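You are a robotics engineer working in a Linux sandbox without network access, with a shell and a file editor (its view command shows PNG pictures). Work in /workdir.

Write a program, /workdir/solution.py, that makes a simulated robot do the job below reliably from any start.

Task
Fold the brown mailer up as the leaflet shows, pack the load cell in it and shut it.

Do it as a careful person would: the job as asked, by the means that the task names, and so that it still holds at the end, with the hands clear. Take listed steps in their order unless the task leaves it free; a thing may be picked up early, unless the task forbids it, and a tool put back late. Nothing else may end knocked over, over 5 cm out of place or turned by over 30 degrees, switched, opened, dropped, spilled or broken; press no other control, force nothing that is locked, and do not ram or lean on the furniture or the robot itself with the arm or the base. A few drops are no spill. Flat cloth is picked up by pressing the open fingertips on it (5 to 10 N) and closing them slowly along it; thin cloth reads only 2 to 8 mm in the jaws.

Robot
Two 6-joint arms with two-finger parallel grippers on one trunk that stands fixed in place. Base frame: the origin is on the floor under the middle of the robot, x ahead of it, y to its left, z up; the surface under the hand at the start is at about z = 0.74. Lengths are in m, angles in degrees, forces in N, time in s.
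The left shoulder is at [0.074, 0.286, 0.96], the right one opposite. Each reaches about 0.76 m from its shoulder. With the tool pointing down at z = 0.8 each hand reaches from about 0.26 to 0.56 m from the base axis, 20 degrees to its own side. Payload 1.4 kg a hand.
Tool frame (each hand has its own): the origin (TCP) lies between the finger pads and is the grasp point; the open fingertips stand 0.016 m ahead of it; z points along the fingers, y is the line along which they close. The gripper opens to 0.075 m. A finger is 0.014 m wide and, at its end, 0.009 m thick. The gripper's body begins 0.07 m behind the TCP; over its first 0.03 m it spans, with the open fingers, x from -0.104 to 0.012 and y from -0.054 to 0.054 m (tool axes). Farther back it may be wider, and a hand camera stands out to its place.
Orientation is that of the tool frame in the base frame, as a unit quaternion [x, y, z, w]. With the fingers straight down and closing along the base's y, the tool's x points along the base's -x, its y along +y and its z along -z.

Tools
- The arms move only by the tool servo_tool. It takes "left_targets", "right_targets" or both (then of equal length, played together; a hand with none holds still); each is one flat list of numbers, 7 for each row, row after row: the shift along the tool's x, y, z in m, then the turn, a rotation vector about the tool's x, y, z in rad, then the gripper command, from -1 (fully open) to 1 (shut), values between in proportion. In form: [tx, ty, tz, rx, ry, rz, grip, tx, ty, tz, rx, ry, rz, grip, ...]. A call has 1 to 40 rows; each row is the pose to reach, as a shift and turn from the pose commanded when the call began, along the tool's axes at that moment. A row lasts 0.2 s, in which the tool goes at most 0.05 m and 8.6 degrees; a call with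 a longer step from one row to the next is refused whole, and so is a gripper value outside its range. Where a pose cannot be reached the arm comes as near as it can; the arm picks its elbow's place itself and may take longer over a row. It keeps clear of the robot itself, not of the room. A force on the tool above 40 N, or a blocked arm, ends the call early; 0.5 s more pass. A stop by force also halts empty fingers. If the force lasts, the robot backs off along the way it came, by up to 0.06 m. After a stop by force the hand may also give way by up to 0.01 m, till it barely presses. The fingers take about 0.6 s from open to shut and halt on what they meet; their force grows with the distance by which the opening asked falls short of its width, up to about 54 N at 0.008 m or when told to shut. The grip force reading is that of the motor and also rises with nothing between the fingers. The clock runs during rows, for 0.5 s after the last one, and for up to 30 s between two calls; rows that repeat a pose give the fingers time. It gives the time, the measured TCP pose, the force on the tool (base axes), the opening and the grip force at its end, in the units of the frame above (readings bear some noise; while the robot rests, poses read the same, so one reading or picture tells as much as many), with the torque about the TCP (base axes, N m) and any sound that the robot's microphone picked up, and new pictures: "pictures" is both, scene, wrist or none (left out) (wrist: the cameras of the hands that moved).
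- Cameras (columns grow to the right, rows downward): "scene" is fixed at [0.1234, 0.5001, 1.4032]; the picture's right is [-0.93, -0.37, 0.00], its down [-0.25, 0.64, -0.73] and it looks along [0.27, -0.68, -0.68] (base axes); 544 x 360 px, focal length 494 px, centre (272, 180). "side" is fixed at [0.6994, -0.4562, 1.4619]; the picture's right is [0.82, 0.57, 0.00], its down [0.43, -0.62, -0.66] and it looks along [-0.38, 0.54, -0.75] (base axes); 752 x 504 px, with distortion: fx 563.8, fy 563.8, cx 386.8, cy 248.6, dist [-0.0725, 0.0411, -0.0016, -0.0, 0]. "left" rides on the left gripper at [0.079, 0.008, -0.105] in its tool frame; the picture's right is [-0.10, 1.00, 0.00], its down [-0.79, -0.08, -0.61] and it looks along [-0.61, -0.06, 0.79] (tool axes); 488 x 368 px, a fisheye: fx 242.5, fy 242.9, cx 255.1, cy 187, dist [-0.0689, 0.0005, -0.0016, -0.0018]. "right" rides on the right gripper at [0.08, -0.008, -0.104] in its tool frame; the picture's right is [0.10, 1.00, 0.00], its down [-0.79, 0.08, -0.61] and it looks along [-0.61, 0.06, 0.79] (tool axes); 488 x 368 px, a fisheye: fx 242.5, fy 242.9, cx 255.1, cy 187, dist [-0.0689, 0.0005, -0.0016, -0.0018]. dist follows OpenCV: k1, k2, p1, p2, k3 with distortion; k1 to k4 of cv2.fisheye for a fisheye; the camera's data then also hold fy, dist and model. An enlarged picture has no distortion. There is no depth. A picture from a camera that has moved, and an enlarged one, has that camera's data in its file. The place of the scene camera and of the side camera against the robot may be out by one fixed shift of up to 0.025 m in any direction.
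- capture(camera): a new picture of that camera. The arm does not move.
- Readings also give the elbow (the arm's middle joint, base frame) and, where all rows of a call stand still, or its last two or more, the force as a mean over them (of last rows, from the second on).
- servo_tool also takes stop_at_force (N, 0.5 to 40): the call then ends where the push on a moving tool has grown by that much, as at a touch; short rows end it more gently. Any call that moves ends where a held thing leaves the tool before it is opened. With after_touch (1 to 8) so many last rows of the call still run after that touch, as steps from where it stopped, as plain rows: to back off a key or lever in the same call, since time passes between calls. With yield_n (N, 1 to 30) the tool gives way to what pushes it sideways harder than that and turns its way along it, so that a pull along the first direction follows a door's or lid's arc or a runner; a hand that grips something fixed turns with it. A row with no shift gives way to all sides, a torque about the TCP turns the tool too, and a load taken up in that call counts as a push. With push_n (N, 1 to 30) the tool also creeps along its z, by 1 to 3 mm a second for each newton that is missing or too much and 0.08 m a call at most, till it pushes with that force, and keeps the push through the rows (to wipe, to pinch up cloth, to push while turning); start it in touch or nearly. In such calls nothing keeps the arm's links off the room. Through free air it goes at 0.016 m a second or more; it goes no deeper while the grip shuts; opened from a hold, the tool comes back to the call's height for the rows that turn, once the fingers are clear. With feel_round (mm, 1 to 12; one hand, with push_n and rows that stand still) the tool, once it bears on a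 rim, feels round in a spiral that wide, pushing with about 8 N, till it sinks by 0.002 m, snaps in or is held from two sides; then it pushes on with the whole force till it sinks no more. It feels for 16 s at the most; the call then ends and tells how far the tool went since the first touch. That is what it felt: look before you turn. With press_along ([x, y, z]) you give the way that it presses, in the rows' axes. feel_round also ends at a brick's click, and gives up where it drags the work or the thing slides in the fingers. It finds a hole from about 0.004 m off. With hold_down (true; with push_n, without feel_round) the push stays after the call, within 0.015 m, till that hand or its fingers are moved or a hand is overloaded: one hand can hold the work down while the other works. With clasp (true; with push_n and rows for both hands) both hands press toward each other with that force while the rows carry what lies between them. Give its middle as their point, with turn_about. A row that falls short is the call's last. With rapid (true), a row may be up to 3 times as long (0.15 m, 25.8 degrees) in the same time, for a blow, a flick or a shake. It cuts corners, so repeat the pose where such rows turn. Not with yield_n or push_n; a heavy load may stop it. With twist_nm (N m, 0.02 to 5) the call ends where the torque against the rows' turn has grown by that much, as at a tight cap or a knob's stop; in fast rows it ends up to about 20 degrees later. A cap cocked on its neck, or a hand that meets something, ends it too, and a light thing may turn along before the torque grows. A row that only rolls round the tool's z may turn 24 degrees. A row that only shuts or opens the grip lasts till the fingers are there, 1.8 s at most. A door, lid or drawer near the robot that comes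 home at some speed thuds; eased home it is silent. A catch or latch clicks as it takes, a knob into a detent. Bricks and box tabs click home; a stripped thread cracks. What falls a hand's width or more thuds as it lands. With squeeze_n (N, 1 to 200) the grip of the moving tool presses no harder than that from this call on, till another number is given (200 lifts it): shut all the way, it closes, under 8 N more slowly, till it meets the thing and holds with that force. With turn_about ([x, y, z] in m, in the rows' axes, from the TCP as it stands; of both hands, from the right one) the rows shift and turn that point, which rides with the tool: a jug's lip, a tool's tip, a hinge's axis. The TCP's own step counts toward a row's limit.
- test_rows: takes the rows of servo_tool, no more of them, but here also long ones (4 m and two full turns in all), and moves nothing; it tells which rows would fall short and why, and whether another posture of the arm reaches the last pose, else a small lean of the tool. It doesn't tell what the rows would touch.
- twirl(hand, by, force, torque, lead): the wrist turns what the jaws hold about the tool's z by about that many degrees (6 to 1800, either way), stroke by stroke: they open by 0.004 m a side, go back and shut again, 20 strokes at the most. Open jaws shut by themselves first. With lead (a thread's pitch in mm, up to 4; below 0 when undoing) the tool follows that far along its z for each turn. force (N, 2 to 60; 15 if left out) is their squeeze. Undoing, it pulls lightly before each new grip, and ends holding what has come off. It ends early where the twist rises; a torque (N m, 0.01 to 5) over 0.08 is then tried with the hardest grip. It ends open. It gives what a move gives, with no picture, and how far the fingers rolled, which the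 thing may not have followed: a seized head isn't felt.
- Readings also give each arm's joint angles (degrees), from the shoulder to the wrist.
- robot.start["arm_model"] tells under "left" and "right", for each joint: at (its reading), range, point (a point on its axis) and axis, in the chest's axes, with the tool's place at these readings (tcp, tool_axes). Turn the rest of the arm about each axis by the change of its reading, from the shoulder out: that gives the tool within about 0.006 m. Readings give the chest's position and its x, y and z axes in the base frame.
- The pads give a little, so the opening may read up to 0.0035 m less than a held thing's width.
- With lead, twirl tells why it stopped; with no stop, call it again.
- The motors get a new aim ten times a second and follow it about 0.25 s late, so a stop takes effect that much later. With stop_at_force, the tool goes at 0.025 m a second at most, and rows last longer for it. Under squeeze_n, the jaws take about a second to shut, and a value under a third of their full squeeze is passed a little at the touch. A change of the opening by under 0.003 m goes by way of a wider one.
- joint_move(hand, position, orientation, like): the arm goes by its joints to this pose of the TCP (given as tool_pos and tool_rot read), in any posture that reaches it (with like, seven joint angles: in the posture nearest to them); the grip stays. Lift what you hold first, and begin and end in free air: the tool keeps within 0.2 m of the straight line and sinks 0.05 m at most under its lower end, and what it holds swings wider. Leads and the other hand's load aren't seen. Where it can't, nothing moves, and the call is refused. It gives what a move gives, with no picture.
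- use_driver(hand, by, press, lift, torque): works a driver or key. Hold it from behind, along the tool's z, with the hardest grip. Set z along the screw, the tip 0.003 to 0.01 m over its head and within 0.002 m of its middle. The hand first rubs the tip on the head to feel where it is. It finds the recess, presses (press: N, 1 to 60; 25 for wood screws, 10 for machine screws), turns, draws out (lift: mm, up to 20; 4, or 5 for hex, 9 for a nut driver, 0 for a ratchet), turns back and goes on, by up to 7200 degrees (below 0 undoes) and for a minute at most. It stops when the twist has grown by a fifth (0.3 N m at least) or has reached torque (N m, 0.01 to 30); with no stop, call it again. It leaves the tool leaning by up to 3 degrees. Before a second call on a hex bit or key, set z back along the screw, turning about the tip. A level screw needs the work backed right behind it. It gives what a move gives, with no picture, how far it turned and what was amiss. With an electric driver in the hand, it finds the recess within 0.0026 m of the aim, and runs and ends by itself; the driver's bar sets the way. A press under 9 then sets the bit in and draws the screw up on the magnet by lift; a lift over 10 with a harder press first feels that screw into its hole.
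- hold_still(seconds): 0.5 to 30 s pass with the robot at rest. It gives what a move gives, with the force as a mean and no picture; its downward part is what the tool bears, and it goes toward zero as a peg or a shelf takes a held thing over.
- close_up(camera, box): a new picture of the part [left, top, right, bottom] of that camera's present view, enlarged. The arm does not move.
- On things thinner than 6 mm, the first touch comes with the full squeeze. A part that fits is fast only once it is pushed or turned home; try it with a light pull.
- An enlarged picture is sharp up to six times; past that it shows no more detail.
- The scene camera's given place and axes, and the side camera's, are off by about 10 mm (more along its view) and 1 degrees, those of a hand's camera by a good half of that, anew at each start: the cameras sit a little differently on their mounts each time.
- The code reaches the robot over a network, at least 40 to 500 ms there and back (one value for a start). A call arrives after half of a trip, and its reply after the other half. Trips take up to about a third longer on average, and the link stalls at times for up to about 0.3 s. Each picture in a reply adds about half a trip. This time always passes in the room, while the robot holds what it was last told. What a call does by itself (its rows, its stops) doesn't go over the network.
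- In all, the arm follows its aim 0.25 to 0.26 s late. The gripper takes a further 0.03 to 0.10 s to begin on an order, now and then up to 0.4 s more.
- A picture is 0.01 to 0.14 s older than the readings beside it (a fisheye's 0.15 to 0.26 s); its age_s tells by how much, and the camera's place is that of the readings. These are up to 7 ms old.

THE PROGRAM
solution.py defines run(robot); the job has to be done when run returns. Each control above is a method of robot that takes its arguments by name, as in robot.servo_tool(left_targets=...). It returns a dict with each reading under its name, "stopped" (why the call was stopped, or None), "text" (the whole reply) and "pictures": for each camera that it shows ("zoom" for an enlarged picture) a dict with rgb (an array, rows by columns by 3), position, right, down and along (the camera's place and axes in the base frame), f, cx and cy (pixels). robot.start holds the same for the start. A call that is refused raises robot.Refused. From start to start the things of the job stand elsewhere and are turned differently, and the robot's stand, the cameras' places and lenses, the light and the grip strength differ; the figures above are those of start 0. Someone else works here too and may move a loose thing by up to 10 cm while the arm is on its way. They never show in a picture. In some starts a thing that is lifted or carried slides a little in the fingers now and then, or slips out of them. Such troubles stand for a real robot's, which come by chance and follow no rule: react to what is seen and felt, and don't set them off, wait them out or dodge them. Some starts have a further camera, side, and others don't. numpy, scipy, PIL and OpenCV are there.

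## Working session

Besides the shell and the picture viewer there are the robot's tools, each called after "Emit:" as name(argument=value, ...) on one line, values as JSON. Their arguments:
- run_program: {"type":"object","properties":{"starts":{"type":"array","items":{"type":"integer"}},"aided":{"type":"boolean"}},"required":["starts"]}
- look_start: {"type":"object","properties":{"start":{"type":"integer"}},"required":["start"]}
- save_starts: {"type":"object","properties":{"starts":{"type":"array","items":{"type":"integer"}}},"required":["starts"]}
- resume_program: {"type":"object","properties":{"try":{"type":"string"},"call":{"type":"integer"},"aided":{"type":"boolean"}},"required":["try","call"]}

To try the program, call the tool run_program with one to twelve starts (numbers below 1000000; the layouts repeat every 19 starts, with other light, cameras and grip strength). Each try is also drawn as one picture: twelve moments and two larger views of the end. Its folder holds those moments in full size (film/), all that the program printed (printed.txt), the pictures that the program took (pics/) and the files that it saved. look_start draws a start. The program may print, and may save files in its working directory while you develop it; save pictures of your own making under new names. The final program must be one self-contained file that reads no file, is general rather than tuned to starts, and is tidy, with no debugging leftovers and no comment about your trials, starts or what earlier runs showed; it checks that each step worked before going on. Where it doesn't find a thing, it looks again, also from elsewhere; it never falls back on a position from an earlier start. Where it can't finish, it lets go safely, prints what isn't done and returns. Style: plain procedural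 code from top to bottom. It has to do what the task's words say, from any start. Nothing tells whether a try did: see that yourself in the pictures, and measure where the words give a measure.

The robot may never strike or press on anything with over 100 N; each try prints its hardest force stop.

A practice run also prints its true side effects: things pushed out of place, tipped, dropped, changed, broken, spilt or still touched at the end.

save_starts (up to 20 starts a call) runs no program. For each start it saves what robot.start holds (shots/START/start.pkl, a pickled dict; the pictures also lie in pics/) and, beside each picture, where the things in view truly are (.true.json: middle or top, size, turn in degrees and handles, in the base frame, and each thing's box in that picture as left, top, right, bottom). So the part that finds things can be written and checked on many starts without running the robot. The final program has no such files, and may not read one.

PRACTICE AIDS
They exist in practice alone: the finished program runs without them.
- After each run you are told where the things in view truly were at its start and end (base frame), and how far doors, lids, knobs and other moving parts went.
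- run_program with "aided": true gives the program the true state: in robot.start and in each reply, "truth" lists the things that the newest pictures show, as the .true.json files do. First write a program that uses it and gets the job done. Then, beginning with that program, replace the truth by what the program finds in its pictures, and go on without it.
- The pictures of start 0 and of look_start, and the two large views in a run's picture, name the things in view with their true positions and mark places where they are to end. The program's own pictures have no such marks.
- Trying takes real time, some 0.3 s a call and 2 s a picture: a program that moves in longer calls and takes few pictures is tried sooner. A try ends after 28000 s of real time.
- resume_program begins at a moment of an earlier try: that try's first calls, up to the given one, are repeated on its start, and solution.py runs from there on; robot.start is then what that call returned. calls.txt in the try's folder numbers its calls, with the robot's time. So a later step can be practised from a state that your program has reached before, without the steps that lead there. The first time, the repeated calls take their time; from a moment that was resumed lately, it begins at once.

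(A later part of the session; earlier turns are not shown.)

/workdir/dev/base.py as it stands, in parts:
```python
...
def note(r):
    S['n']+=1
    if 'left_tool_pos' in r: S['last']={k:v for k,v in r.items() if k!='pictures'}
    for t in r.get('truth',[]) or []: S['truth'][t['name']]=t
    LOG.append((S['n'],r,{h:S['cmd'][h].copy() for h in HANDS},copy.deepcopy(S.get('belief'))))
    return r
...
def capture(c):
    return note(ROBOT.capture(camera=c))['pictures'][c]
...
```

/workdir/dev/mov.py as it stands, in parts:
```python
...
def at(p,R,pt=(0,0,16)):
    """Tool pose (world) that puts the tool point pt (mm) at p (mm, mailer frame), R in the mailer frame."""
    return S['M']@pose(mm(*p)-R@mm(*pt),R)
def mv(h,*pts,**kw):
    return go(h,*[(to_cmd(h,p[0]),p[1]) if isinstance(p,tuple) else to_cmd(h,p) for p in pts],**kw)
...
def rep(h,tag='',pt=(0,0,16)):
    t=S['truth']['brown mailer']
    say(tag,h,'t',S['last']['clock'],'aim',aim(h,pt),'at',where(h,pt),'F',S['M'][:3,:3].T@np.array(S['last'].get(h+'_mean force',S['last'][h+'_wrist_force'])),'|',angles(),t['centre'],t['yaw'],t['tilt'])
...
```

```bash
cd /workdir; ls; ls dev; wc -l dev/*.py; cat dev/base.py dev/kin.py
```

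```text
dev
pics
runs
sheet.py
shots
solution.py
start0
tools_rect.py
a1.py
a2.py
a3.py
a4.py
a5.py
a6.py
base.py
cal.py
cal10.pkl
e1.py
e2.py
e3.py
e4.py
e5.py
fit.py
geo.py
kin.py
kin0.py
lib.py
mk.py
mov.py
vis.py
   19 dev/a1.py
   21 dev/a2.py
   26 dev/a3.py
   27 dev/a4.py
   29 dev/a5.py
    7 dev/a6.py
   96 dev/base.py
   34 dev/cal.py
   11 dev/e1.py
   12 dev/e2.py
   26 dev/e3.py
   11 dev/e4.py
   18 dev/e5.py
   82 dev/fit.py
   51 dev/geo.py
   26 dev/kin.py
   26 dev/kin0.py
    1 dev/lib.py
   10 dev/mk.py
   23 dev/mov.py
   44 dev/vis.py
  600 total
import numpy as np, pickle, cv2
from scipy.spatial.transform import Rotation as Rot
HANDS=('left','right')
S={}
LOG=[]
def rv(v): return Rot.from_rotvec(v).as_matrix()
def rz(d): return rv([0,0,np.radians(d)])
def rx(d): return rv([np.radians(d),0,0])
def ry(d): return rv([0,np.radians(d),0])
R0=np.diag([-1.,1,-1])
def pose(p,R):
    T=np.eye(4);T[:3,:3]=R;T[:3,3]=p;return T
def reading(h,r=None):
    r=r or S['last']
    return pose(r[h+'_tool_pos'],Rot.from_quat(r[h+'_tool_rot']).as_matrix())
import copy,base64,time,traceback
from scipy.optimize import least_squares
np.set_printoptions(suppress=True,linewidth=200,precision=1)
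STATE=None
TXT=open('out.txt','a') if __name__!='__main__' else None
def say(*a):
    print(*a,file=TXT,flush=True)
def run(robot):
    global ROBOT
    ROBOT=robot
    if STATE: S.update(pickle.loads(base64.b64decode(STATE)))
    else:
        S['last']=robot.start
        S['cmd']={h:reading(h) for h in HANDS}
        S['grip']={h:float(np.clip(1-2*robot.start[h+'_opening']/0.075,-1,1)) for h in HANDS}
        S['truth']={};S['n']=-1;S['dq']={h:np.zeros(6) for h in HANDS}
        note(robot.start)
    try: main()
    except Exception:
        say(traceback.format_exc());print(traceback.format_exc()[-300:])
    finally:
        mark('end');pickle.dump(LOG,open('log.pkl','wb'));pickle.dump(MARKS,open('marks.pkl','wb'))
MARKS={}
def mark(name):
    MARKS[name]=copy.deepcopy(S);say('== mark',name,'call',S['n'],'t',S['last']['clock'])
def note(r):
    S['n']+=1
    if 'left_tool_pos' in r: S['last']={k:v for k,v in r.items() if k!='pictures'}
    for t in r.get('truth',[]) or []: S['truth'][t['name']]=t
    LOG.append((S['n'],r,{h:S['cmd'][h].copy() for h in HANDS},copy.deepcopy(S.get('belief'))))
    return r
def between(A,B,u):
    w=Rot.from_matrix(A[:3,:3].T@B[:3,:3]).as_rotvec()
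    return pose(A[:3,3]+(B[:3,3]-A[:3,3])*u,A[:3,:3]@rv(w*u))
def nrows(A,B,step,turn):
    d=np.linalg.norm(A[:3,3]-B[:3,3]);a=np.degrees(Rot.from_matrix(A[:3,:3].T@B[:3,:3]).magnitude())
    return max(1,int(np.ceil(max(d/step,a/turn)-1e-9)))
def play(paths,pictures='none',**kw):
    """paths: hand -> list of (T,grip)"""
    n=max(len(p) for p in paths.values())
    for i in range(0,n,40):
        args={};end={}
        for h,p in paths.items():
            p=(p+[p[-1]]*(n-len(p)))[i:i+40];C=np.linalg.inv(S['cmd'][h]);rows=[]
            for T,g in p:
                D=C@T;rows+=[*D[:3,3],*Rot.from_matrix(D[:3,:3]).as_rotvec(),g]
            args[h+'_targets']=[float(x) for x in rows];end[h]=p[-1]
        r=ROBOT.servo_tool(pictures=pictures if i+40>=n else 'none',**args,**kw)
        for h in end: S['cmd'][h]=end[h][0].copy();S['grip'][h]=end[h][1]
        if r['stopped']:
            say('STOP',r['stopped'])
            for h in end: S['cmd'][h]=reading(h,r)
        for k in r:
            if 'reach' in k or 'sound' in k or 'heard' in k: say('!!',k,r[k])
        note(r)
        if r['stopped']: break
    return r
def path(h,pts,step=0.03,turn=7,hold=0):
    A=S['cmd'][h];g0=S['grip'][h];out=[]
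    for B in pts:
        g=g0
        if isinstance(B,tuple): B,g=B
        n=nrows(A,B,step,turn)
        out+=[(between(A,B,(i+1)/n),g0+(g-g0)*(i+1)/n) for i in range(n)]
        A=B;g0=g
    return out+[out[-1]]*hold
def go(h,*pts,step=0.03,turn=7,hold=0,**kw):
    return play({h:path(h,pts,step,turn,hold)},**kw)
def go2(L,R,step=0.03,turn=7,hold=0,**kw):
    return play({'left':path('left',L,step,turn,hold),'right':path('right',R,step,turn,hold)},**kw)
def zoom(c,box):
    return note(ROBOT.close_up(camera=c,box=[int(b) for b in box]))['pictures']['zoom']
def capture(c):
    return note(ROBOT.capture(camera=c))['pictures'][c]
def mailer():
    t=S['truth']['brown mailer'];return pose([*t['centre'][:2],0.74],rz(t['yaw']))
def angles():
    return ' '.join(''.join(w[0] for w in n.split()[2:])+'=%.0f'%t['now'] for n,t in sorted(S['truth'].items()) if 'now' in t and abs(t['now'])>0.5)
def show(h,tag=''):
    D=reading(h);C=S['cmd'][h]
    say(tag,h,'t',S['last']['clock'],'read',np.round(D[:3,3]*1000,1),'err',np.round((D[:3,3]-C[:3,3])*1000,1),'rot',np.round(np.degrees(Rot.from_matrix(D[:3,:3]@C[:3,:3].T).as_rotvec()),1),'F',S['last'][h+'_wrist_force'])

# ---- arm kinematics
SIGN={'left':1,'right':-1}
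LIMITS=np.array([[-148,173],[-88,118],[2,175],[-88,88],[2,178],[-118,118]],float)
def fk(h,q):
    sg=SIGN[h];q=np.radians(q)
    R=rv([0,0,-sg*q[0]]);p=np.array([0.06,sg*0.3,0.96])+R@[0.02,0,0]
    for a,link in zip(q[1:4],([0,0,0.264],[-0.06,0,0.245],[0,0,0.074])):
        R=R@rv([0,a,0]);p=p+R@link
    R=R@rv([-sg*(q[4]-np.pi/2),0,0])@rv([0,0,-sg*q[5]])
    return pose(p+R@[0.0441,0,0.1663],R)
def ik(h,T):
    sg=SIGN[h];R=T[:3,:3]
    w=T[:3,3]-R@[0.0441,0,0.1663]-[0.06,sg*0.3,0.96]
    a=np.arctan2(w[1],w[0]);L=rv([0,0,-a])@R
    pitch=np.arctan2(L[0,2],L[2,2])%(2*np.pi);roll=-np.arcsin(L[1,2])
    K=rv([-roll,0,0])@rv([0,-pitch,0])@L
    r=np.hypot(w[0],w[1])-0.02-0.074*np.sin(pitch);z=w[2]-0.074*np.cos(pitch)
    fore=np.hypot(0.06,0.245);bend=np.arctan2(0.06,0.245)
    c=(r*r+z*z-0.264**2-fore**2)/(2*0.264*fore)
    e=np.arccos(np.clip(c,-1,1))
    q2=np.arctan2(r,z)-np.arctan2(fore*np.sin(e),0.264+fore*np.cos(e));q3=e+bend
    q=np.degrees([-sg*a,q2,q3,pitch-q2-q3,np.pi/2-sg*roll,-sg*np.arctan2(K[1,0],K[0,0])])
    margin=min(np.min(q-LIMITS[:,0]),np.min(LIMITS[:,1]-q),(0.985-c)*200)
    return q,margin
def joints(h,r): return np.delete(r[h+'_joint angles'],2)
```

```bash
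cd /workdir; cat dev/vis.py dev/fit.py dev/cal.py dev/mov.py dev/geo.py dev/mk.py dev/lib.py
```

```text
# ---- the mailer's panels (mm, laid flat): parent, hinge point, hinge axis, outline
def mirror(p): return [(-x,y) for x,y in p[::-1]]
def both(p): return p+mirror(p)
PANELS={'base':(None,None,None,both([(73.2,-44),(73.2,44)])),
 'front':('base',(0,-44),(-1,0),[(70.2,-92.4),(70.2,-44),(-70.2,-44),(-70.2,-92.4),(-10.9,-92.4),(-9.4,-86.9),(-5.4,-83),(0,-81.5),(5.4,-83),(9.4,-86.9),(10.9,-92.4)]),
 'back':('base',(0,44),(1,0),both([(70.2,44),(70.2,93.2)])),
 'lid':('back',(0,93.2),(1,0),both([(62.3,93.2),(62.3,177.6)])),
 'flap':('lid',(0,177.6),(1,0),both([(57.2,177.6),(57.2,199),(55.6,207),(51,213.8),(44.3,218.4),(36.2,220)]))}
for _n,_p,_x,_o in (('outer','base',73.2,[(73.2,-44),(79,-45.4),(122.3,-45.4),(122.3,45.4),(79,45.4),(73.2,44)]),
    ('top','outer',122.3,[(122.3,-41.2),(129.2,-41.2),(129.2,41.2),(122.3,41.2)]),
    ('inner','top',129.2,[(129.2,-41.2),(175.7,-38.4),(175.7,-10),(178.7,-8),(178.7,8),(175.7,10),(175.7,38.4),(129.2,41.2)]),
    ('fear','front',70.2,[(70.2,-90.2),(84.5,-89.5),(109.6,-75),(109.6,-50.5),(106,-47),(70.2,-47)]),
    ('bear','back',70.2,[(70.2,47),(106,47),(109.6,50.5),(109.6,75.5),(84.5,90),(70.2,90.8)]),
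    ('wing','lid',62.3,[(62.3,95.8),(69,97),(76,101),(83,107),(89.5,113.5),(96,122),(101.8,131.5),(101.8,157),(62.3,170.5)])):
    for _s,_t in ((1,'R'),(-1,'L')):
        PANELS[_n+_t]=(_p+_t if _p in('outer','top') else _p,(_s*_x,0),(0,-_s),_o if _s>0 else mirror(_o))
HALF=0.0014
def frames(ang):
    F={}
    for n,(par,pt,ax,_) in PANELS.items():
        if par is None: F[n]=pose([0,0,HALF],np.eye(3));continue
        R=rv(np.array([*ax,0.])*np.radians(ang.get(n,0)));p=np.array([*pt,0])/1000
        F[n]=F[par]@pose(p-R@p,R)
    return F
def apply(T,X): return np.asarray(X)@T[:3,:3].T+T[:3,3]
def cam_pose(p):
    U,_,V=np.linalg.svd(np.stack([p['right'],p['down'],p['along']],1))
    return pose(p['position'],U@V)
def project(p,X):
    """Pixels of points given in the camera's frame."""
    r=np.hypot(X[...,0],X[...,1])+1e-12
    if p.get('model')=='fisheye':
        t=np.arctan2(r,X[...,2]);k=p['dist']
        xy=X[...,:2]*(t*(1+t**2*(k[0]+t**2*(k[1]+t**2*(k[2]+t**2*k[3]))))/r)[...,None]
    else:
        xy=X[...,:2]/np.maximum(X[...,2:],1e-4)
        if 'dist' in p:
            k=p['dist'];s=np.minimum((xy**2).sum(-1),1.5);x,y=xy[...,0],xy[...,1]
            xy=xy*(1+s*(k[0]+s*(k[1]+s*k[4])))[...,None]+np.stack([2*k[2]*x*y+k[3]*(s+2*x*x),k[2]*(s+2*y*y)+2*k[3]*x*y],-1)
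    return xy*[p['f'],p.get('fy',p['f'])]+[p['cx']-0.5,p['cy']-0.5]
def sample(im,q):
    s=q.shape[:-1];q=q.reshape(-1,q.shape[-2],2).astype(np.float32)
    return cv2.remap(im,q[...,0],q[...,1],cv2.INTER_LINEAR).reshape(*s,*im.shape[2:])

NAMES=list(PANELS)
def rim_points():
    pts,dirs,own=[],[],[]
    for i,n in enumerate(NAMES):
        o=np.array(PANELS[n][3],float)
        if np.sum(o[:,0]*np.roll(o[:,1],-1)-o[:,1]*np.roll(o[:,0],-1))<0: o=o[::-1]
        for a,b in zip(o,np.roll(o,-1,0)):
            L=np.linalg.norm(b-a);k=max(1,int(L/4))
            for u in (np.arange(k)+.5)/k:
                pts.append([*(a+u*(b-a))/1000,0]);dirs.append([*(b-a)/L,0]);own.append(i)
    return np.array(pts),np.array(dirs),np.array(own)
RIM,ALONG,OWNER=rim_points()
OUT=np.cross(ALONG,[0,0,1])
MASKS=np.zeros((len(NAMES),800,800),np.uint8)
for _i,_n in enumerate(NAMES): cv2.fillPoly(MASKS[_i],[np.round((np.array(PANELS[_n][3])+[200,150])*2*8).astype(np.int32)],1,shift=3)
def stack(ang):
    F=frames(ang);return np.array([F[n] for n in NAMES])
def hits(F,eye,X):
    """For rays from eye through X: the ray parameter (1 at X) at which each panel is met, inf if it is not."""
    Fi=np.linalg.inv(F);e=Fi[:,:3,:3]@eye+Fi[:,:3,3]
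    d=np.einsum('pij,nj->pni',Fi[:,:3,:3],X-eye)
    best=np.full(d.shape[:2],np.inf)
    for z in (-HALF,HALF):
        t=(z-e[:,2:3])/np.where(np.abs(d[...,2])<1e-9,1e-9,d[...,2])
        uv=np.clip(np.round(((e[:,None,:2]+t[...,None]*d[...,:2])*1000+[200,150])*2),0,799).astype(int)
        inside=MASKS[np.arange(len(F))[:,None],uv[...,1],uv[...,0]]>0
        best=np.minimum(best,np.where(inside&(t>0),t,np.inf))
    return best
def features(p):
    im=cv2.GaussianBlur(p['rgb'].astype(np.float32),(0,0),0.7)
    r,g,b=im[...,0],im[...,1],im[...,2]
    warm=np.log((r+4)/(g+4))
    card=(warm>0.15)&(warm<0.45)&(g>b+3)&(r>40)
    k=np.exp(-np.median(warm[card])) if card.sum()>50 else 0.78
    return np.dstack([g-k*r,warm,np.log(im.mean(-1)+5)])
def silhouette(p,Tcm,F):
    eye=np.linalg.inv(Tcm)[:3,3];R=F[OWNER,:3,:3]
    rot=lambda V:np.einsum('nij,nj->ni',R,V)
    X=rot(RIM)+F[OWNER,:3,3];t=rot(ALONG);up=R[:,:,2];o=rot(OUT)
    w=np.cross(t,X-eye);w/=np.linalg.norm(w,axis=1)[:,None]
    w*=np.sign((w*o).sum(1))[:,None]
    side=np.sign((w*up).sum(1))
    X=X+up*(side*HALF)[:,None]
    free=~np.isfinite(hits(F,eye,X+w*0.002)).any(0)&~np.isfinite(hits(F,eye,X+w*0.005)).any(0)
    q=project(p,apply(Tcm,X));tq=project(p,apply(Tcm,X+t*0.001))-q
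    n=np.stack([tq[:,1],-tq[:,0]],1);n/=np.linalg.norm(n,axis=1)[:,None]+1e-9
    n*=np.sign((n*(project(p,apply(Tcm,X+w*0.001))-q)).sum(1))[:,None]
    H,W=p['rgb'].shape[:2]
    ok=free&(q[:,0]>4)&(q[:,0]<W-5)&(q[:,1]>4)&(q[:,1]<H-5)&(apply(Tcm,X)[:,2]>0.01)
    local=RIM+np.outer(side*HALF,[0,0,1])
    return np.nonzero(ok)[0],local[ok],q[ok],n[ok]
def find_edges(feat,q,n,reach):
    s=np.arange(-reach-3,reach+3.01,0.5)
    P=sample(feat,q[:,None]+s[None,:,None]*n[:,None])
    g=P[...,0];d=g[:,8:-4]-g[:,4:-8];s=s[6:-6]
    ok=(P[:,:-12,1]>0.10)&(P[:,12:,1]<0.08)&(g[:,12:]>8)
    sc=np.where(ok,d,0)*np.exp(-0.5*(s/reach)**2)
    j=np.clip(sc.argmax(1),1,len(s)-2);i=np.arange(len(q))
    a,b,c=d[i,j-1],d[i,j],d[i,j+1]
    off=s[j]+0.25*np.clip((c-a)/np.maximum(2*b-a-c,1e-6),-2,2)
    return off,sc[i,j]>3
def twist(v): return pose(v[:3],rv(v[3:6]))
def fit_view(p,Tcm,ang={},reaches=(22,16,10,6,4,3,3)):
    feat=features(p);F=stack(ang)
    for reach in reaches:
        idx,local,q,n=silhouette(p,Tcm,F)
        off,ok=find_edges(feat,q,n,reach)
        X=(np.einsum('nij,nj->ni',F[OWNER[idx],:3,:3],local)+F[OWNER[idx],:3,3])[ok];q,n,off=q[ok],n[ok],off[ok]
        J=np.stack([((project(p,apply(Tcm@twist(np.eye(6)[k]*1e-5),X))-q)*n).sum(1)/1e-5 for k in range(6)],1)
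        v=np.zeros(6)
        for _ in range(5):
            w=1/(1+((off-J@v)/(reach*0.2))**2)
            v=np.linalg.solve((J.T*w)@J+np.diag([1e4]*3+[1e2]*3),(J.T*w)@off)
        Tcm=Tcm@twist(v)
    return Tcm,ok.sum(),len(ok),np.median(np.abs(off-J@v)),(idx[ok],off-J@v)
def draw(p,Tcm,ang={},k=2):
    im=cv2.resize((255*(p['rgb'][...,::-1]/255.)**.75).astype(np.uint8),None,fx=k,fy=k,interpolation=cv2.INTER_CUBIC);F=stack(ang)
    X=np.einsum('nij,nj->ni',F[OWNER,:3,:3],RIM)+F[OWNER,:3,3]
    vis=hits(F,np.linalg.inv(Tcm)[:3,3],X).min(0)>0.95
    for u in (project(p,apply(Tcm,X[vis]))+.5)*k*16: cv2.circle(im,tuple(np.clip(u,-1e6,1e6).astype(int).tolist()),20,(0,0,255),-1,cv2.LINE_AA,4)
    return im

TIP=np.array([0.005,0.0385,0.016])
def find_tip(gray,guess):
    K=4;x0,y0=np.round(guess).astype(int)-[30,32]
    w=cv2.resize(gray[y0:y0+80,x0:x0+60],None,fx=K,fy=K,interpolation=cv2.INTER_CUBIC)
    dark=np.percentile(w[-10*K:],15);light=np.percentile(w[:25*K],40)
    n,lab,st,_=cv2.connectedComponentsWithStats((w<dark+0.5*(light-dark)).astype(np.uint8))
    v,u=np.nonzero(lab==1+np.argmax(st[1:,4]));top=v<v.min()+1.5*K
    return np.array([u[top].mean()+.5,v.min()+.5])/K-.5+[x0,y0]
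def calibrate(views,M0):
    """views: (hand, tool reading, picture, mailer in camera frame)"""
    X0={};tips={};lens={}
    for h in HANDS:
        mine=[v for v in views if v[0]==h]
        X0[h]=np.linalg.inv(mine[-1][1])@cam_pose(mine[-1][2]);lens[h]={k:v for k,v in mine[-1][2].items() if k!='rgb'}
        gray=np.median([v[2]['rgb'].mean(-1) for v in mine],0).astype(np.float32)
        tips[h]=np.array([find_tip(gray,project(lens[h],apply(np.linalg.inv(X0[h]),TIP*[1,s,1]))) for s in(-1,1)])
    Q=[ik(v[0],v[1])[0] for v in views]
    def unpack(P):
        return M0@pose([P[0],P[1],0],rv([0,0,P[2]])),{h:np.degrees(P[3+12*i:9+12*i]) for i,h in enumerate(HANDS)},{h:X0[h]@twist(P[9+12*i:15+12*i]) for i,h in enumerate(HANDS)}
    prior=np.array([.03,.03,.1]+2*([.035]*6+[.006,.006,.009]+[.01]*3))
    def res(P):
        M,dq,X=unpack(P);out=[]
        for q,(h,_,_,Tcm) in zip(Q,views):
            G=fk(h,q+dq[h]);E=G@X[h]@Tcm@np.linalg.inv(M);tip=apply(G,[0,0,.016])
            out+=[*(apply(E,tip)-tip)*1000,*np.degrees(Rot.from_matrix(E[:3,:3]).as_rotvec())*4]
        for h in HANDS: out+=list(3*(project(lens[h],apply(np.linalg.inv(X[h]),[TIP*[1,-1,1],TIP]))-tips[h]).ravel())
        return np.r_[out,0.7*P/prior]
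    s=least_squares(res,np.zeros(27),loss='soft_l1',f_scale=1.5,x_scale=prior)
    M,S['dq'],S['X']=unpack(s.x);S['lens']=lens
    say('cal',s.x[:3]*[1000,1000,57.3],S['dq'],s.x[9:15]*([1000]*3+[57.3]*3),s.x[21:27]*([1000]*3+[57.3]*3))
    say(s.fun[:6*len(views)].reshape(-1,6).std(0),np.abs(s.fun[:6*len(views)]).max(),s.fun[6*len(views):6*len(views)+8]/3)
    return M
def true_pose(h,r=None): return fk(h,ik(h,reading(h,r))[0]+S['dq'][h])

def to_cmd(h,T):
    q,m=ik(h,T);q=q-S['dq'][h];C=fk(h,q)
    if ik(h,C)[1]<1 or m<-5: raise RuntimeError(f'out of reach {h} {q} {T[:3,3]}')
    return C
def mm(*p): return np.array(p,float)/1000
def at(p,R,pt=(0,0,16)):
    """Tool pose (world) that puts the tool point pt (mm) at p (mm, mailer frame), R in the mailer frame."""
    return S['M']@pose(mm(*p)-R@mm(*pt),R)
def mv(h,*pts,**kw):
    return go(h,*[(to_cmd(h,p[0]),p[1]) if isinstance(p,tuple) else to_cmd(h,p) for p in pts],**kw)
def where(h,pt=(0,0,16)): return apply(np.linalg.inv(S['M'])@true_pose(h),mm(*pt))*1000
def aim(h,pt=(0,0,16)): return apply(np.linalg.inv(S['M'])@fk(h,ik(h,S['cmd'][h])[0]+S['dq'][h]),mm(*pt))*1000
def rep(h,tag='',pt=(0,0,16)):
    t=S['truth']['brown mailer']
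    say(tag,h,'t',S['last']['clock'],'aim',aim(h,pt),'at',where(h,pt),'F',S['M'][:3,:3].T@np.array(S['last'].get(h+'_mean force',S['last'][h+'_wrist_force'])),'|',angles(),t['centre'],t['yaw'],t['tilt'])
def snap(c='scene',r=0.16,p=(0,0,30)):
    P=ROBOT.start['pictures'].get(c) if c not in S.setdefault('cams',{}) else S['cams'][c]
    if P is None: P=capture(c)
    S['cams'][c]={k:v for k,v in P.items() if k!='rgb'}
    X=apply(np.linalg.inv(cam_pose(P))@S['M'],mm(*p));q=project(P,X);w=P['f']*r/X[2]
    W,H=(544,360) if c=='scene' else (752,504)
    return zoom(c,[max(0,q[0]-w),max(0,q[1]-w*.66),min(W,q[0]+w),min(H,q[1]+w*.66)])

def ori(cam,lx=0,ly=0):
    """Fingers down with the camera towards azimuth cam, then pointed lx, ly degrees towards +x, +y."""
    return rv(np.radians([ly,-lx,0]))@rz(cam-180)@R0
def hand_boxes(gap):
    g=gap/2;B=[]
    for s in(-1,1):
        for x0,z0,z1,t in((-7,4,17,7.5),(-20,-8,4,8.5),(-34,-20,-8,11),(-52,-32,-20,15),(-78,-44,-32,20),(-104,-64,-44,23)):
            B.append((x0,8,min(s*g,s*(g+t)),max(s*g,s*(g+t)),z0,z1))
    B+=[(-104,12,-54,54,-86,-64),(-98,-14,-29,29,-112,-86),(-73,-15,-29,29,-195,-112),(-15,80,-12,12,-122,-110),(72,104,-22,22,-131,-99)]
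    B=np.array(B,float).reshape(-1,3,2)/1000
    return B.mean(2),(B[...,1]-B[...,0])/2
def box_points(c,hf,step=0.012):
    out=[]
    for a,b in zip(c,hf):
        g=np.stack(np.meshgrid(*[np.linspace(-1,1,int(2*x/step)+2) for x in b]),-1).reshape(-1,3)
        out.append(a+b*g[np.abs(g).max(1)>.99])
    return np.concatenate(out)
def box_dist(P,c,hf):
    d=np.abs(P[:,None]-c)-hf
    return (np.linalg.norm(np.maximum(d,0),axis=2)+np.minimum(d.max(2),0)).min(1)
def arm_balls(h,T):
    q=np.radians(ik(h,T)[0]);sg=SIGN[h]
    R=rv([0,0,-sg*q[0]]);p=np.array([0.06,sg*0.3,0.96])+R@[0.02,0,0];P=[]
    for a,link in zip(q[1:4],([0,0,0.264],[-0.06,0,0.245],[0,0,0.074])):
        R=R@rv([0,a,0]);p=p+R@link;P.append(p)
    return np.array([*np.linspace(P[0],P[1],7),P[2]+R@[-0.065,0,0],P[2]+R@[-0.05,0,-0.045]]),0.042
def gap_of(g): return 37.5*(1-g)
def clear(hands,M,ang={},tips=True):
    """hands: h->(T,grip). Returns least clearances in mm."""
    out={};P={};F=stack(ang)
    for h,(T,g) in hands.items():
        c,hf=hand_boxes(gap_of(g));L=box_points(c,hf,0.008);P[h]=apply(T,L);balls,r=arm_balls(h,T)
        out[h[0]+'reach']=ik(h,T)[1]/1000
        out[h[0]+'deck']=min(box_dist(P[h],np.array([[0,0,.86]]),np.array([[.207,.41,.025]])).min(),box_dist(balls,np.array([[0,0,.86]]),np.array([[.207,.41,.025]])).min()-r)
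        body=L[:,2]<-0.008
        out[h[0]+'table']=P[h][body,2].min()-0.74
        Q=apply(np.linalg.inv(M),P[h][body]);best=(1,'')
        for i,n in enumerate(NAMES):
            l=apply(np.linalg.inv(F[i]),Q);uv=np.clip(np.round((l[:,:2]*1000+[200,150])*2),0,799).astype(int)
            d=np.hypot(DIST[i][uv[:,1],uv[:,0]],l[:,2]).min()-HALF
            best=min(best,(d,n))
        out[h[0]+'_'+best[1]]=best[0]
    if len(hands)==2:
        d=1
        for a,b in(HANDS,HANDS[::-1]):
            T,g=hands[b];c,hf=hand_boxes(gap_of(g));Ti=np.linalg.inv(T);balls,r=arm_balls(a,hands[a][0])
            d=min(d,box_dist(apply(Ti,P[a]),c,hf).min(),box_dist(apply(Ti,balls),c,hf).min()-r,np.linalg.norm(balls[:,None]-arm_balls(b,T)[0],axis=2).min()-2*r)
        out['hands']=d
    return {k:int(round(v*1000)) for k,v in out.items()}
DIST=[cv2.distanceTransform(1-m,cv2.DIST_L2,5)/2000 for m in MASKS]
import sys,pickle,base64,glob,os
os.chdir('/workdir/dev')
libs=[l for l in 'base kin vis fit cal mov geo'.split() if os.path.exists(l+'.py')]
s=''.join(open(f+'.py').read() for f in libs+sys.argv[1].split('+'))
if len(sys.argv)>2:
    d=glob.glob(f'/workdir/runs/{int(sys.argv[2]):03d}_*')[0]
    st=pickle.load(open(d+'/marks.pkl','rb'))[sys.argv[3]]
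    s=s.replace('STATE=None','STATE=%r'%base64.b64encode(pickle.dumps(st)).decode())
    print('resume',os.path.basename(d),'call',st['n'])
open('/workdir/solution.py','w').write(s)
for f in 'base kin vis fit cal mov geo'.split(): exec(open('/workdir/dev/'+f+'.py').read())
```

```bash
cd /workdir; cat dev/e3.py dev/e4.py dev/e5.py; ls runs; ls runs/012_start10 runs/012_start10/*; cat runs/012_start10/out.txt | tail -30
```

```text
def resync(h,T):
    r=ROBOT.joint_move(hand=h,position=T[:3,3].tolist(),orientation=Rot.from_matrix(T[:3,:3]).as_quat().tolist())
    S['cmd'][h]=T.copy();note(r);show(h,'jm')
def main():
    M=mailer();c=M[:3,3];views=[]
    for h in HANDS: resync(h,pose([0.27,SIGN[h]*0.3,1.0],R0))
    for h,sg in (('left',1),('right',-1)):
        az=np.degrees(np.arctan2(c[1]-sg*.3,c[0]-.06))
        for (dx,dy,z,yaw,tilt,roll) in [(0,0,.16,0,-10,0),(-.03,.06,.08,50,-10,0),(.03,-.05,.07,-50,-15,0),(.05,0,.1,0,-30,20),(-.06,0,.07,0,5,-20),(0,-.06,.12,20,-30,0)]:
            T=pose(c+rz(az)@[dx,dy,z],rz(az)@ry(tilt)@rx(roll)@rz(yaw)@R0)
            assert ik(h,T)[1]>1,ik(h,T)
            p=go(h,T,hold=2,pictures='wrist')['pictures'][h]
            say(h,ik(h,reading(h))[0]-ik(h,T)[0])
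            Tcm,n,N,e,_=fit_view(p,np.linalg.inv(cam_pose(p))@M);views.append((h,reading(h),p,Tcm))
        go(h,pose([0.27,sg*0.3,0.95],R0))
    S['M']=calibrate(views,M)
    mark('cal')
    for h in HANDS:
        q0=np.array([30,40,80,40,90,0.])
        go(h,fk(h,q0))
        for d in (3,-3,-2.75,-2.5,-2.25,-2,-1.5,-1,0,1,0.5,0,-0.5,-1):
            go(h,fk(h,q0+d),step=.01,turn=2)
            say(h,d,np.round((ik(h,reading(h))[0]-q0-d)*10,1),S['last'][h+'_wrist_force'])
        note(ROBOT.hold_still(seconds=2))
        say(h,d,np.round((ik(h,reading(h))[0]-q0-d)*10,1))
        go(h,pose([0.27,SIGN[h]*0.3,0.95],R0))
def main():
    h='left';pt=(0,-7.5,17.5)
    RR=rz(90)@rx(5)@R0
    mv(h,(at((-181,22,60),RR,pt),1),at((-181,22,12),RR,pt))
    for z in (3,-3):
        mv(h,at((-181,22,z),RR,pt),hold=2,pictures='wrist' if z==-3 else 'none');rep(h,'',pt)
    for x,z in ((168,-1),(166,1),(164,4),(162,8),(160,14),(155,24),(145,34),(135,45),(120,55),(105,60),(90,62)):
        mv(h,at((-x,22,z),RR,pt),step=.004,hold=1,pictures='wrist');rep(h,'',pt)
    mv(h,at((-200,22,80),RR,pt),pictures='wrist');rep(h,'',pt)
    for i in range(3):
        note(ROBOT.hold_still(seconds=3**i));capture(h);rep(h)
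def seen(h,p):
    Tcm=np.linalg.inv(true_pose(h)@S['X'][h])@S['M']
    Tcm,n,N,e,_=fit_view(p,Tcm,reaches=(8,5,3,3))
    return np.linalg.inv(S['X'][h]@Tcm)
def main():
    h='left';out=[]
    for g,pt,angs in ((1,(0,0,16),[(0,0),(10,0),(25,0),(45,0),(-10,0),(-25,0),(-40,0),(0,-10),(0,-25),(0,-38),(0,10),(0,25)]),(-1,(0,38,16),[(-10,0),(-25,0),(-40,0),(-60,0)])):
        for roll,pitch in angs:
            R=rz(65)@ry(pitch)@rx(roll)@R0;P=np.array([-125,-75,0])
            try:
                mv(h,(at(P+[0,0,25],R,pt),g))
                r=mv(h,at(P+[0,0,8],R,pt),at(P+[0,0,-4],R,pt),step=.005,hold=2,pictures='wrist')
            except RuntimeError as e:
                say(e);continue
            G=seen(h,r['pictures'][h]);out.append((g,G))
            say(g,roll,pitch,'model',where(h,pt),'seen',apply(G,mm(*pt))*1000,'down in tool',np.round(-G[2,:3]*100),r['left_mean force'])
            mv(h,at(P+[0,0,25],R,pt))
    pickle.dump(out,open('touch.pkl','wb'))
002_start10
003_start17
004_start9
005_start9
006_start10
007_start9
008_start10
009_start10
010_start10
011_start10
012_start10
runs/012_start10/calls.txt
runs/012_start10/film.png
runs/012_start10/log.pkl
runs/012_start10/marks.pkl
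runs/012_start10/out.txt
runs/012_start10/printed.txt
runs/012_start10/solution.py

runs/012_start10:
calls.txt
film
film.png
log.pkl
marks.pkl
out.txt
pics
printed.txt
solution.py

runs/012_start10/film:
00_44s.png
01_51s.png
02_51s.png
03_57s.png
04_63s.png
05_68s.png
06_68s.png
07_74s.png
08_82s.png
09_92s.png
10_92s.png
11_92s.png

runs/012_start10/pics:
033_left.json
033_left.png
034_left.json
034_left.png
035_left.json
035_left.png
036_left.json
036_left.png
038_left.json
038_left.png
039_left.json
039_left.png
040_left.json
040_left.png
041_left.json
041_left.png
043_left.json
043_left.png
044_left.json
044_left.png
045_left.json
045_left.png
047_left.json
047_left.png
048_left.json
048_left.png
050_left.json
050_left.png
053_left.json
053_left.png
056_left.json
056_left.png
 left t 57.2 aim [-181.   22.    3.] at [-181.    22.8    5. ] F [-0.4 -0.7  1.5] |  [0.4, 0.043, 0.741] -73.0 0
 left t 58.4 aim [-181.   22.   -3.] at [-180.5   22.6   -0.8] F [0.1 0.6 1.1] |  [0.4, 0.043, 0.741] -73.0 0
 left t 60.2 aim [-168.   22.   -1.] at [-176.7   21.9   -0.6] F [-3.  -1.5 -0.2] |  [0.4, 0.043, 0.741] -73.0 0
 left t 61.3 aim [-166.   22.    1.] at [-176.5   21.8    0.8] F [-2.9 -0.8  0.1] | low=1 [0.4, 0.043, 0.741] -73.0 0
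 left t 62.4 aim [-164.   22.    4.] at [-176.7   21.7    1.9] F [-4.9 -4.   1.3] | low=1 lwt=1 [0.4, 0.043, 0.741] -73.0 0
 left t 63.8 aim [-162.   22.    8.] at [-176.3   21.5    4.8] F [-2.7 -0.2 -0.8] | liw=1 low=2 lwt=1 [0.4, 0.043, 0.741] -73.0 0
 left t 65.0 aim [-160.   22.   14.] at [-175.8   21.6   10.6] F [-3.2  0.8 -1.2] | liw=2 low=4 lwt=3 [0.4, 0.043, 0.741] -73.0 0
 left t 66.5 aim [-155.   22.   24.] at [-173.6   21.2   20.1] F [-3.6  1.5 -0.5] | liw=5 low=6 lwt=6 [0.4, 0.043, 0.741] -73.0 0
 left t 68.2 aim [-145.   22.   34.] at [-168.8   20.3   30.8] F [-4.2  2.   0. ] | liw=10 low=8 lwt=11 [0.401, 0.042, 0.741] -72.0 0
 left t 69.9 aim [-135.   22.   45.] at [-159.9   19.7   43.6] F [-4.9  0.1 -0.2] | liw=15 low=9 lwt=22 [0.401, 0.042, 0.741] -72.0 0
 left t 71.8 aim [-120.   22.   55.] at [-130.5   21.5   56.2] F [-4.4 -5.3  1.1] | liw=-1 lwt=26 [0.401, 0.042, 0.741] -72.0 0
 left t 73.5 aim [-105.   22.   60.] at [-106.8   23.7   61.1] F [-2.2 -2.6  0.1] | liw=-1 lwt=26 [0.401, 0.042, 0.741] -72.0 0
 left t 75.2 aim [-90.  22.  62.] at [-92.2  23.8  62.8] F [-1.3 -1.8  0.1] | liw=-1 lwt=26 [0.401, 0.042, 0.741] -72.0 0
 left t 76.6 aim [-200.   22.   80.] at [-198.    21.7   79.3] F [ 2.7  3.6 -0.9] | liw=-1 lwt=26 [0.401, 0.042, 0.741] -72.0 0
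 left t 78.3 aim [-207.3   22.    82.1] at [-205.4   21.2   81.4] F [ 1.1  1.5 -0.3] | liw=-1 lwt=26 [0.401, 0.042, 0.741] -72.0 0
 left t 82.1 aim [-207.3   22.    82.1] at [-205.5   21.2   81.4] F [ 1.   1.7 -0.2] | liw=-1 lwt=26 [0.401, 0.042, 0.741] -72.0 0
 left t 91.9 aim [-207.3   22.    82.1] at [-205.8   20.9   81.2] F [ 1.   1.5 -0.1] | liw=-1 lwt=26 [0.401, 0.042, 0.741] -72.0 0
== mark end call 40 t 91.9
```

View /workdir/start0/pics/000_side.png

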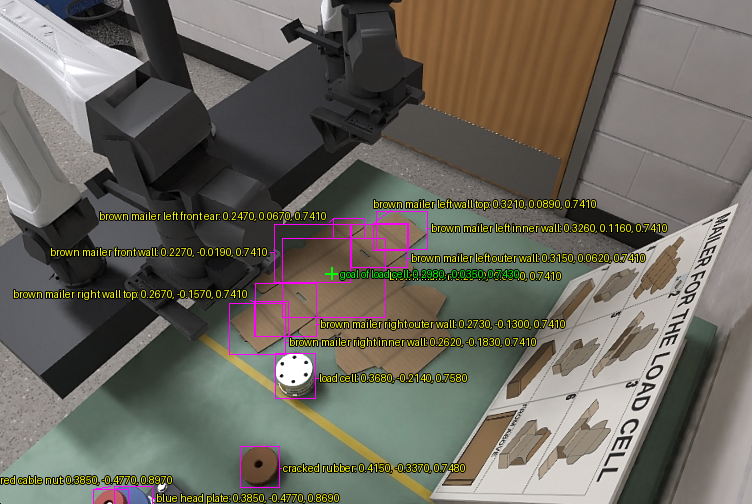

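```bash
cd /workdir/dev; cat > e6.py <<'E'
def arc(th,R,off=1.4):
    t=np.radians(th);return -44-R*np.cos(t)-off*np.sin(t),1.4+R*np.sin(t)-off*np.cos(t)
def main():
    H=ori(-90,-40,10);hp=(-7,0,17.5)
    mv('right',(at((30,20,60),H),1),at((30,20,10),H));mv('right',at((30,20,-12),H),step=.005,hold=1);rep('right')
    h='left';pt=(0,7.5,17.5);x=-30
    mv(h,(at((x,-99,60),ori(180,0,5),pt),1),at((x,-99,12),ori(180,0,5),pt))
    mv(h,at((x,-99,-3),ori(180,0,5),pt),step=.005,hold=1,pictures='wrist');rep(h,'',pt)
    mv(h,at((x,-84,-1),ori(180,0,5),pt),step=.005,hold=1,pictures='wrist');rep(h,'',pt)
    for th,R,l in ((8,39,5),(16,38,8),(25,37,12),(35,36,18),(45,35,25),(60,35,25)):
        mv(h,at((x,*arc(th,R)),ori(180,0,l),pt),step=.004,hold=1,pictures='wrist');rep(h,th,pt)
    def away(th):
        mv(h,*[at((x,*arc(t,35)),ori(180,0,25),pt) for t in np.arange(th,25,-15)],at((x,-105,12),ori(180,0,25),pt),step=.012,hold=1,pictures='wrist');rep(h,'  off',pt)
    away(60)
    for top,wait in ((75,0),(90,0),(90,0),(90,10),(105,0),(120,0),(120,0),(120,10),(140,0)):
        mv(h,*[at((x,*arc(t,35)),ori(180,0,25),pt) for t in [*np.arange(30,top,15),top]],step=.01,hold=1+wait*2,pictures='wrist');rep(h,(top,wait),pt)
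        away(top)
    for i in range(3):
        note(ROBOT.hold_still(seconds=3**(i+1)));capture(h);rep(h)
E
python3 mk.py e6 8 cal
```

```text
resume 008_start10 call 16
```

Emit:
resume_program(try="008_start10", call=16, aided=true)

```text
start 10: the program ran to its end; ended at 165 s after 36 calls; force stops 0; side effects: cell box is still touched; picture: runs/013_start10/film.png
truly, at the start (base frame, m): brown mailer middle [0.4, 0.043, 0.741], turned -73.0 degrees; load cell middle [0.547, -0.141, 0.758], turned 27.0 degrees; brown mailer inside top [0.404, 0.044, 0.743], turned -73.0 degrees; brown mailer left front ear middle [0.31, 0.108, 0.741], turned to -0.0 degrees (shut 90.0, open 0.0); red cable nut middle [0.435, -0.377, 0.897], turned -90.0 degrees; brown mailer left outer wall middle [0.371, 0.137, 0.741], turned to -0.0 degrees (shut 90.0, open 0.0); cable bushing middle [0.435, -0.377, 0.881], turned -90.0 degrees; brown mailer left wall top middle [0.363, 0.163, 0.741], turned to -0.0 degrees (shut 90.0, open 0.0); brown mailer front wall middle [0.335, 0.023, 0.741], turned to 0.0 degrees (shut 90.0, open 0.0); blue head plate middle [0.435, -0.377, 0.869], turned -90.0 degrees; brown mailer left inner wall middle [0.355, 0.189, 0.741], turned to -0.0 degrees (shut 90.0, open 0.0); rubber middle [0.435, -0.377, 0.855], turned -90.0 degrees; neck disc middle [0.435, -0.377, 0.842], turned -90.0 degrees; brown mailer left back ear middle [0.438, 0.148, 0.741], turned to 0.0 degrees (shut 90.0, open 0.0); rubber middle [0.435, -0.377, 0.83], turned -90.0 degrees; brown mailer back wall middle [0.466, 0.064, 0.741], turned to -0.0 degrees (shut 90.0, open 0.0)
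truly, at the end (base frame, m): brown mailer middle [0.405, 0.051, 0.741], turned -75.0 degrees; load cell middle [0.547, -0.141, 0.758], turned 27.0 degrees; brown mailer inside top [0.409, 0.052, 0.743], turned -75.0 degrees; brown mailer right outer wall middle [0.43, -0.043, 0.742], turned to 0.0 degrees (shut 90.0, open 0.0); brown mailer front wall middle [0.339, 0.034, 0.742], turned to 1.1 degrees (shut 90.0, open 0.0); brown mailer back wall middle [0.472, 0.069, 0.742], turned to 0.3 degrees (shut 90.0, open 0.0); brown mailer right back ear middle [0.493, -0.017, 0.742], turned to 0.0 degrees (shut 90.0, open 0.0); brown mailer right wall top middle [0.438, -0.07, 0.742], turned to -0.0 degrees (shut 90.0, open 0.0); brown mailer left front ear middle [0.318, 0.12, 0.742], turned to -0.0 degrees (shut 90.0, open 0.0); brown mailer right front ear middle [0.363, -0.051, 0.742], turned to 0.0 degrees (shut 90.0, open 0.0); brown mailer right inner wall middle [0.445, -0.096, 0.742], turned to -0.0 degrees (shut 90.0, open 0.0); brown mailer right lid wing middle [0.557, 0.01, 0.742], turned to 0.0 degrees (shut 90.0, open 0.0); brown mailer lid middle [0.536, 0.086, 0.742], turned to -0.0 degrees (shut 90.0, open 0.0); brown mailer left back ear middle [0.447, 0.154, 0.742], turned to -0.0 degrees (shut 90.0, open 0.0); brown mailer left outer wall middle [0.38, 0.146, 0.742], turned to 0.0 degrees (shut 90.0, open 0.0); brown mailer left lid wing middle [0.516, 0.163, 0.742], turned to -0.0 degrees (shut 90.0, open 0.0)
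truly, parts that move: brown mailer left front ear turns from 90 (shut) to 0 (open) degrees: -0 at the start, -0 to -0 on the way, -0 at the end; brown mailer left outer wall turns from 90 (shut) to 0 (open) degrees: -0 at the start, -0 to -0 on the way, 0 at the end; brown mailer left wall top turns from 90 (shut) to 0 (open) degrees: -0 at the start, -0 to -0 on the way, -0 at the end; brown mailer front wall turns from 90 (shut) to 0 (open) degrees: 0 at the start, 0 to 1.7 on the way, 1.1 at the end; brown mailer left inner wall turns from 90 (shut) to 0 (open) degrees: -0 at the start, -0 to -0 on the way, -0 at the end; brown mailer left back ear turns from 90 (shut) to 0 (open) degrees: 0 at the start, 0 to 0 on the way, -0 at the end; brown mailer back wall turns from 90 (shut) to 0 (open) degrees: -0 at the start, -0 to 0.5 on the way, 0.3 at the end; brown mailer right outer wall turns from 90 (shut) to 0 (open) degrees: -0 at the start, -0 to -0 on the way, 0 at the end
```

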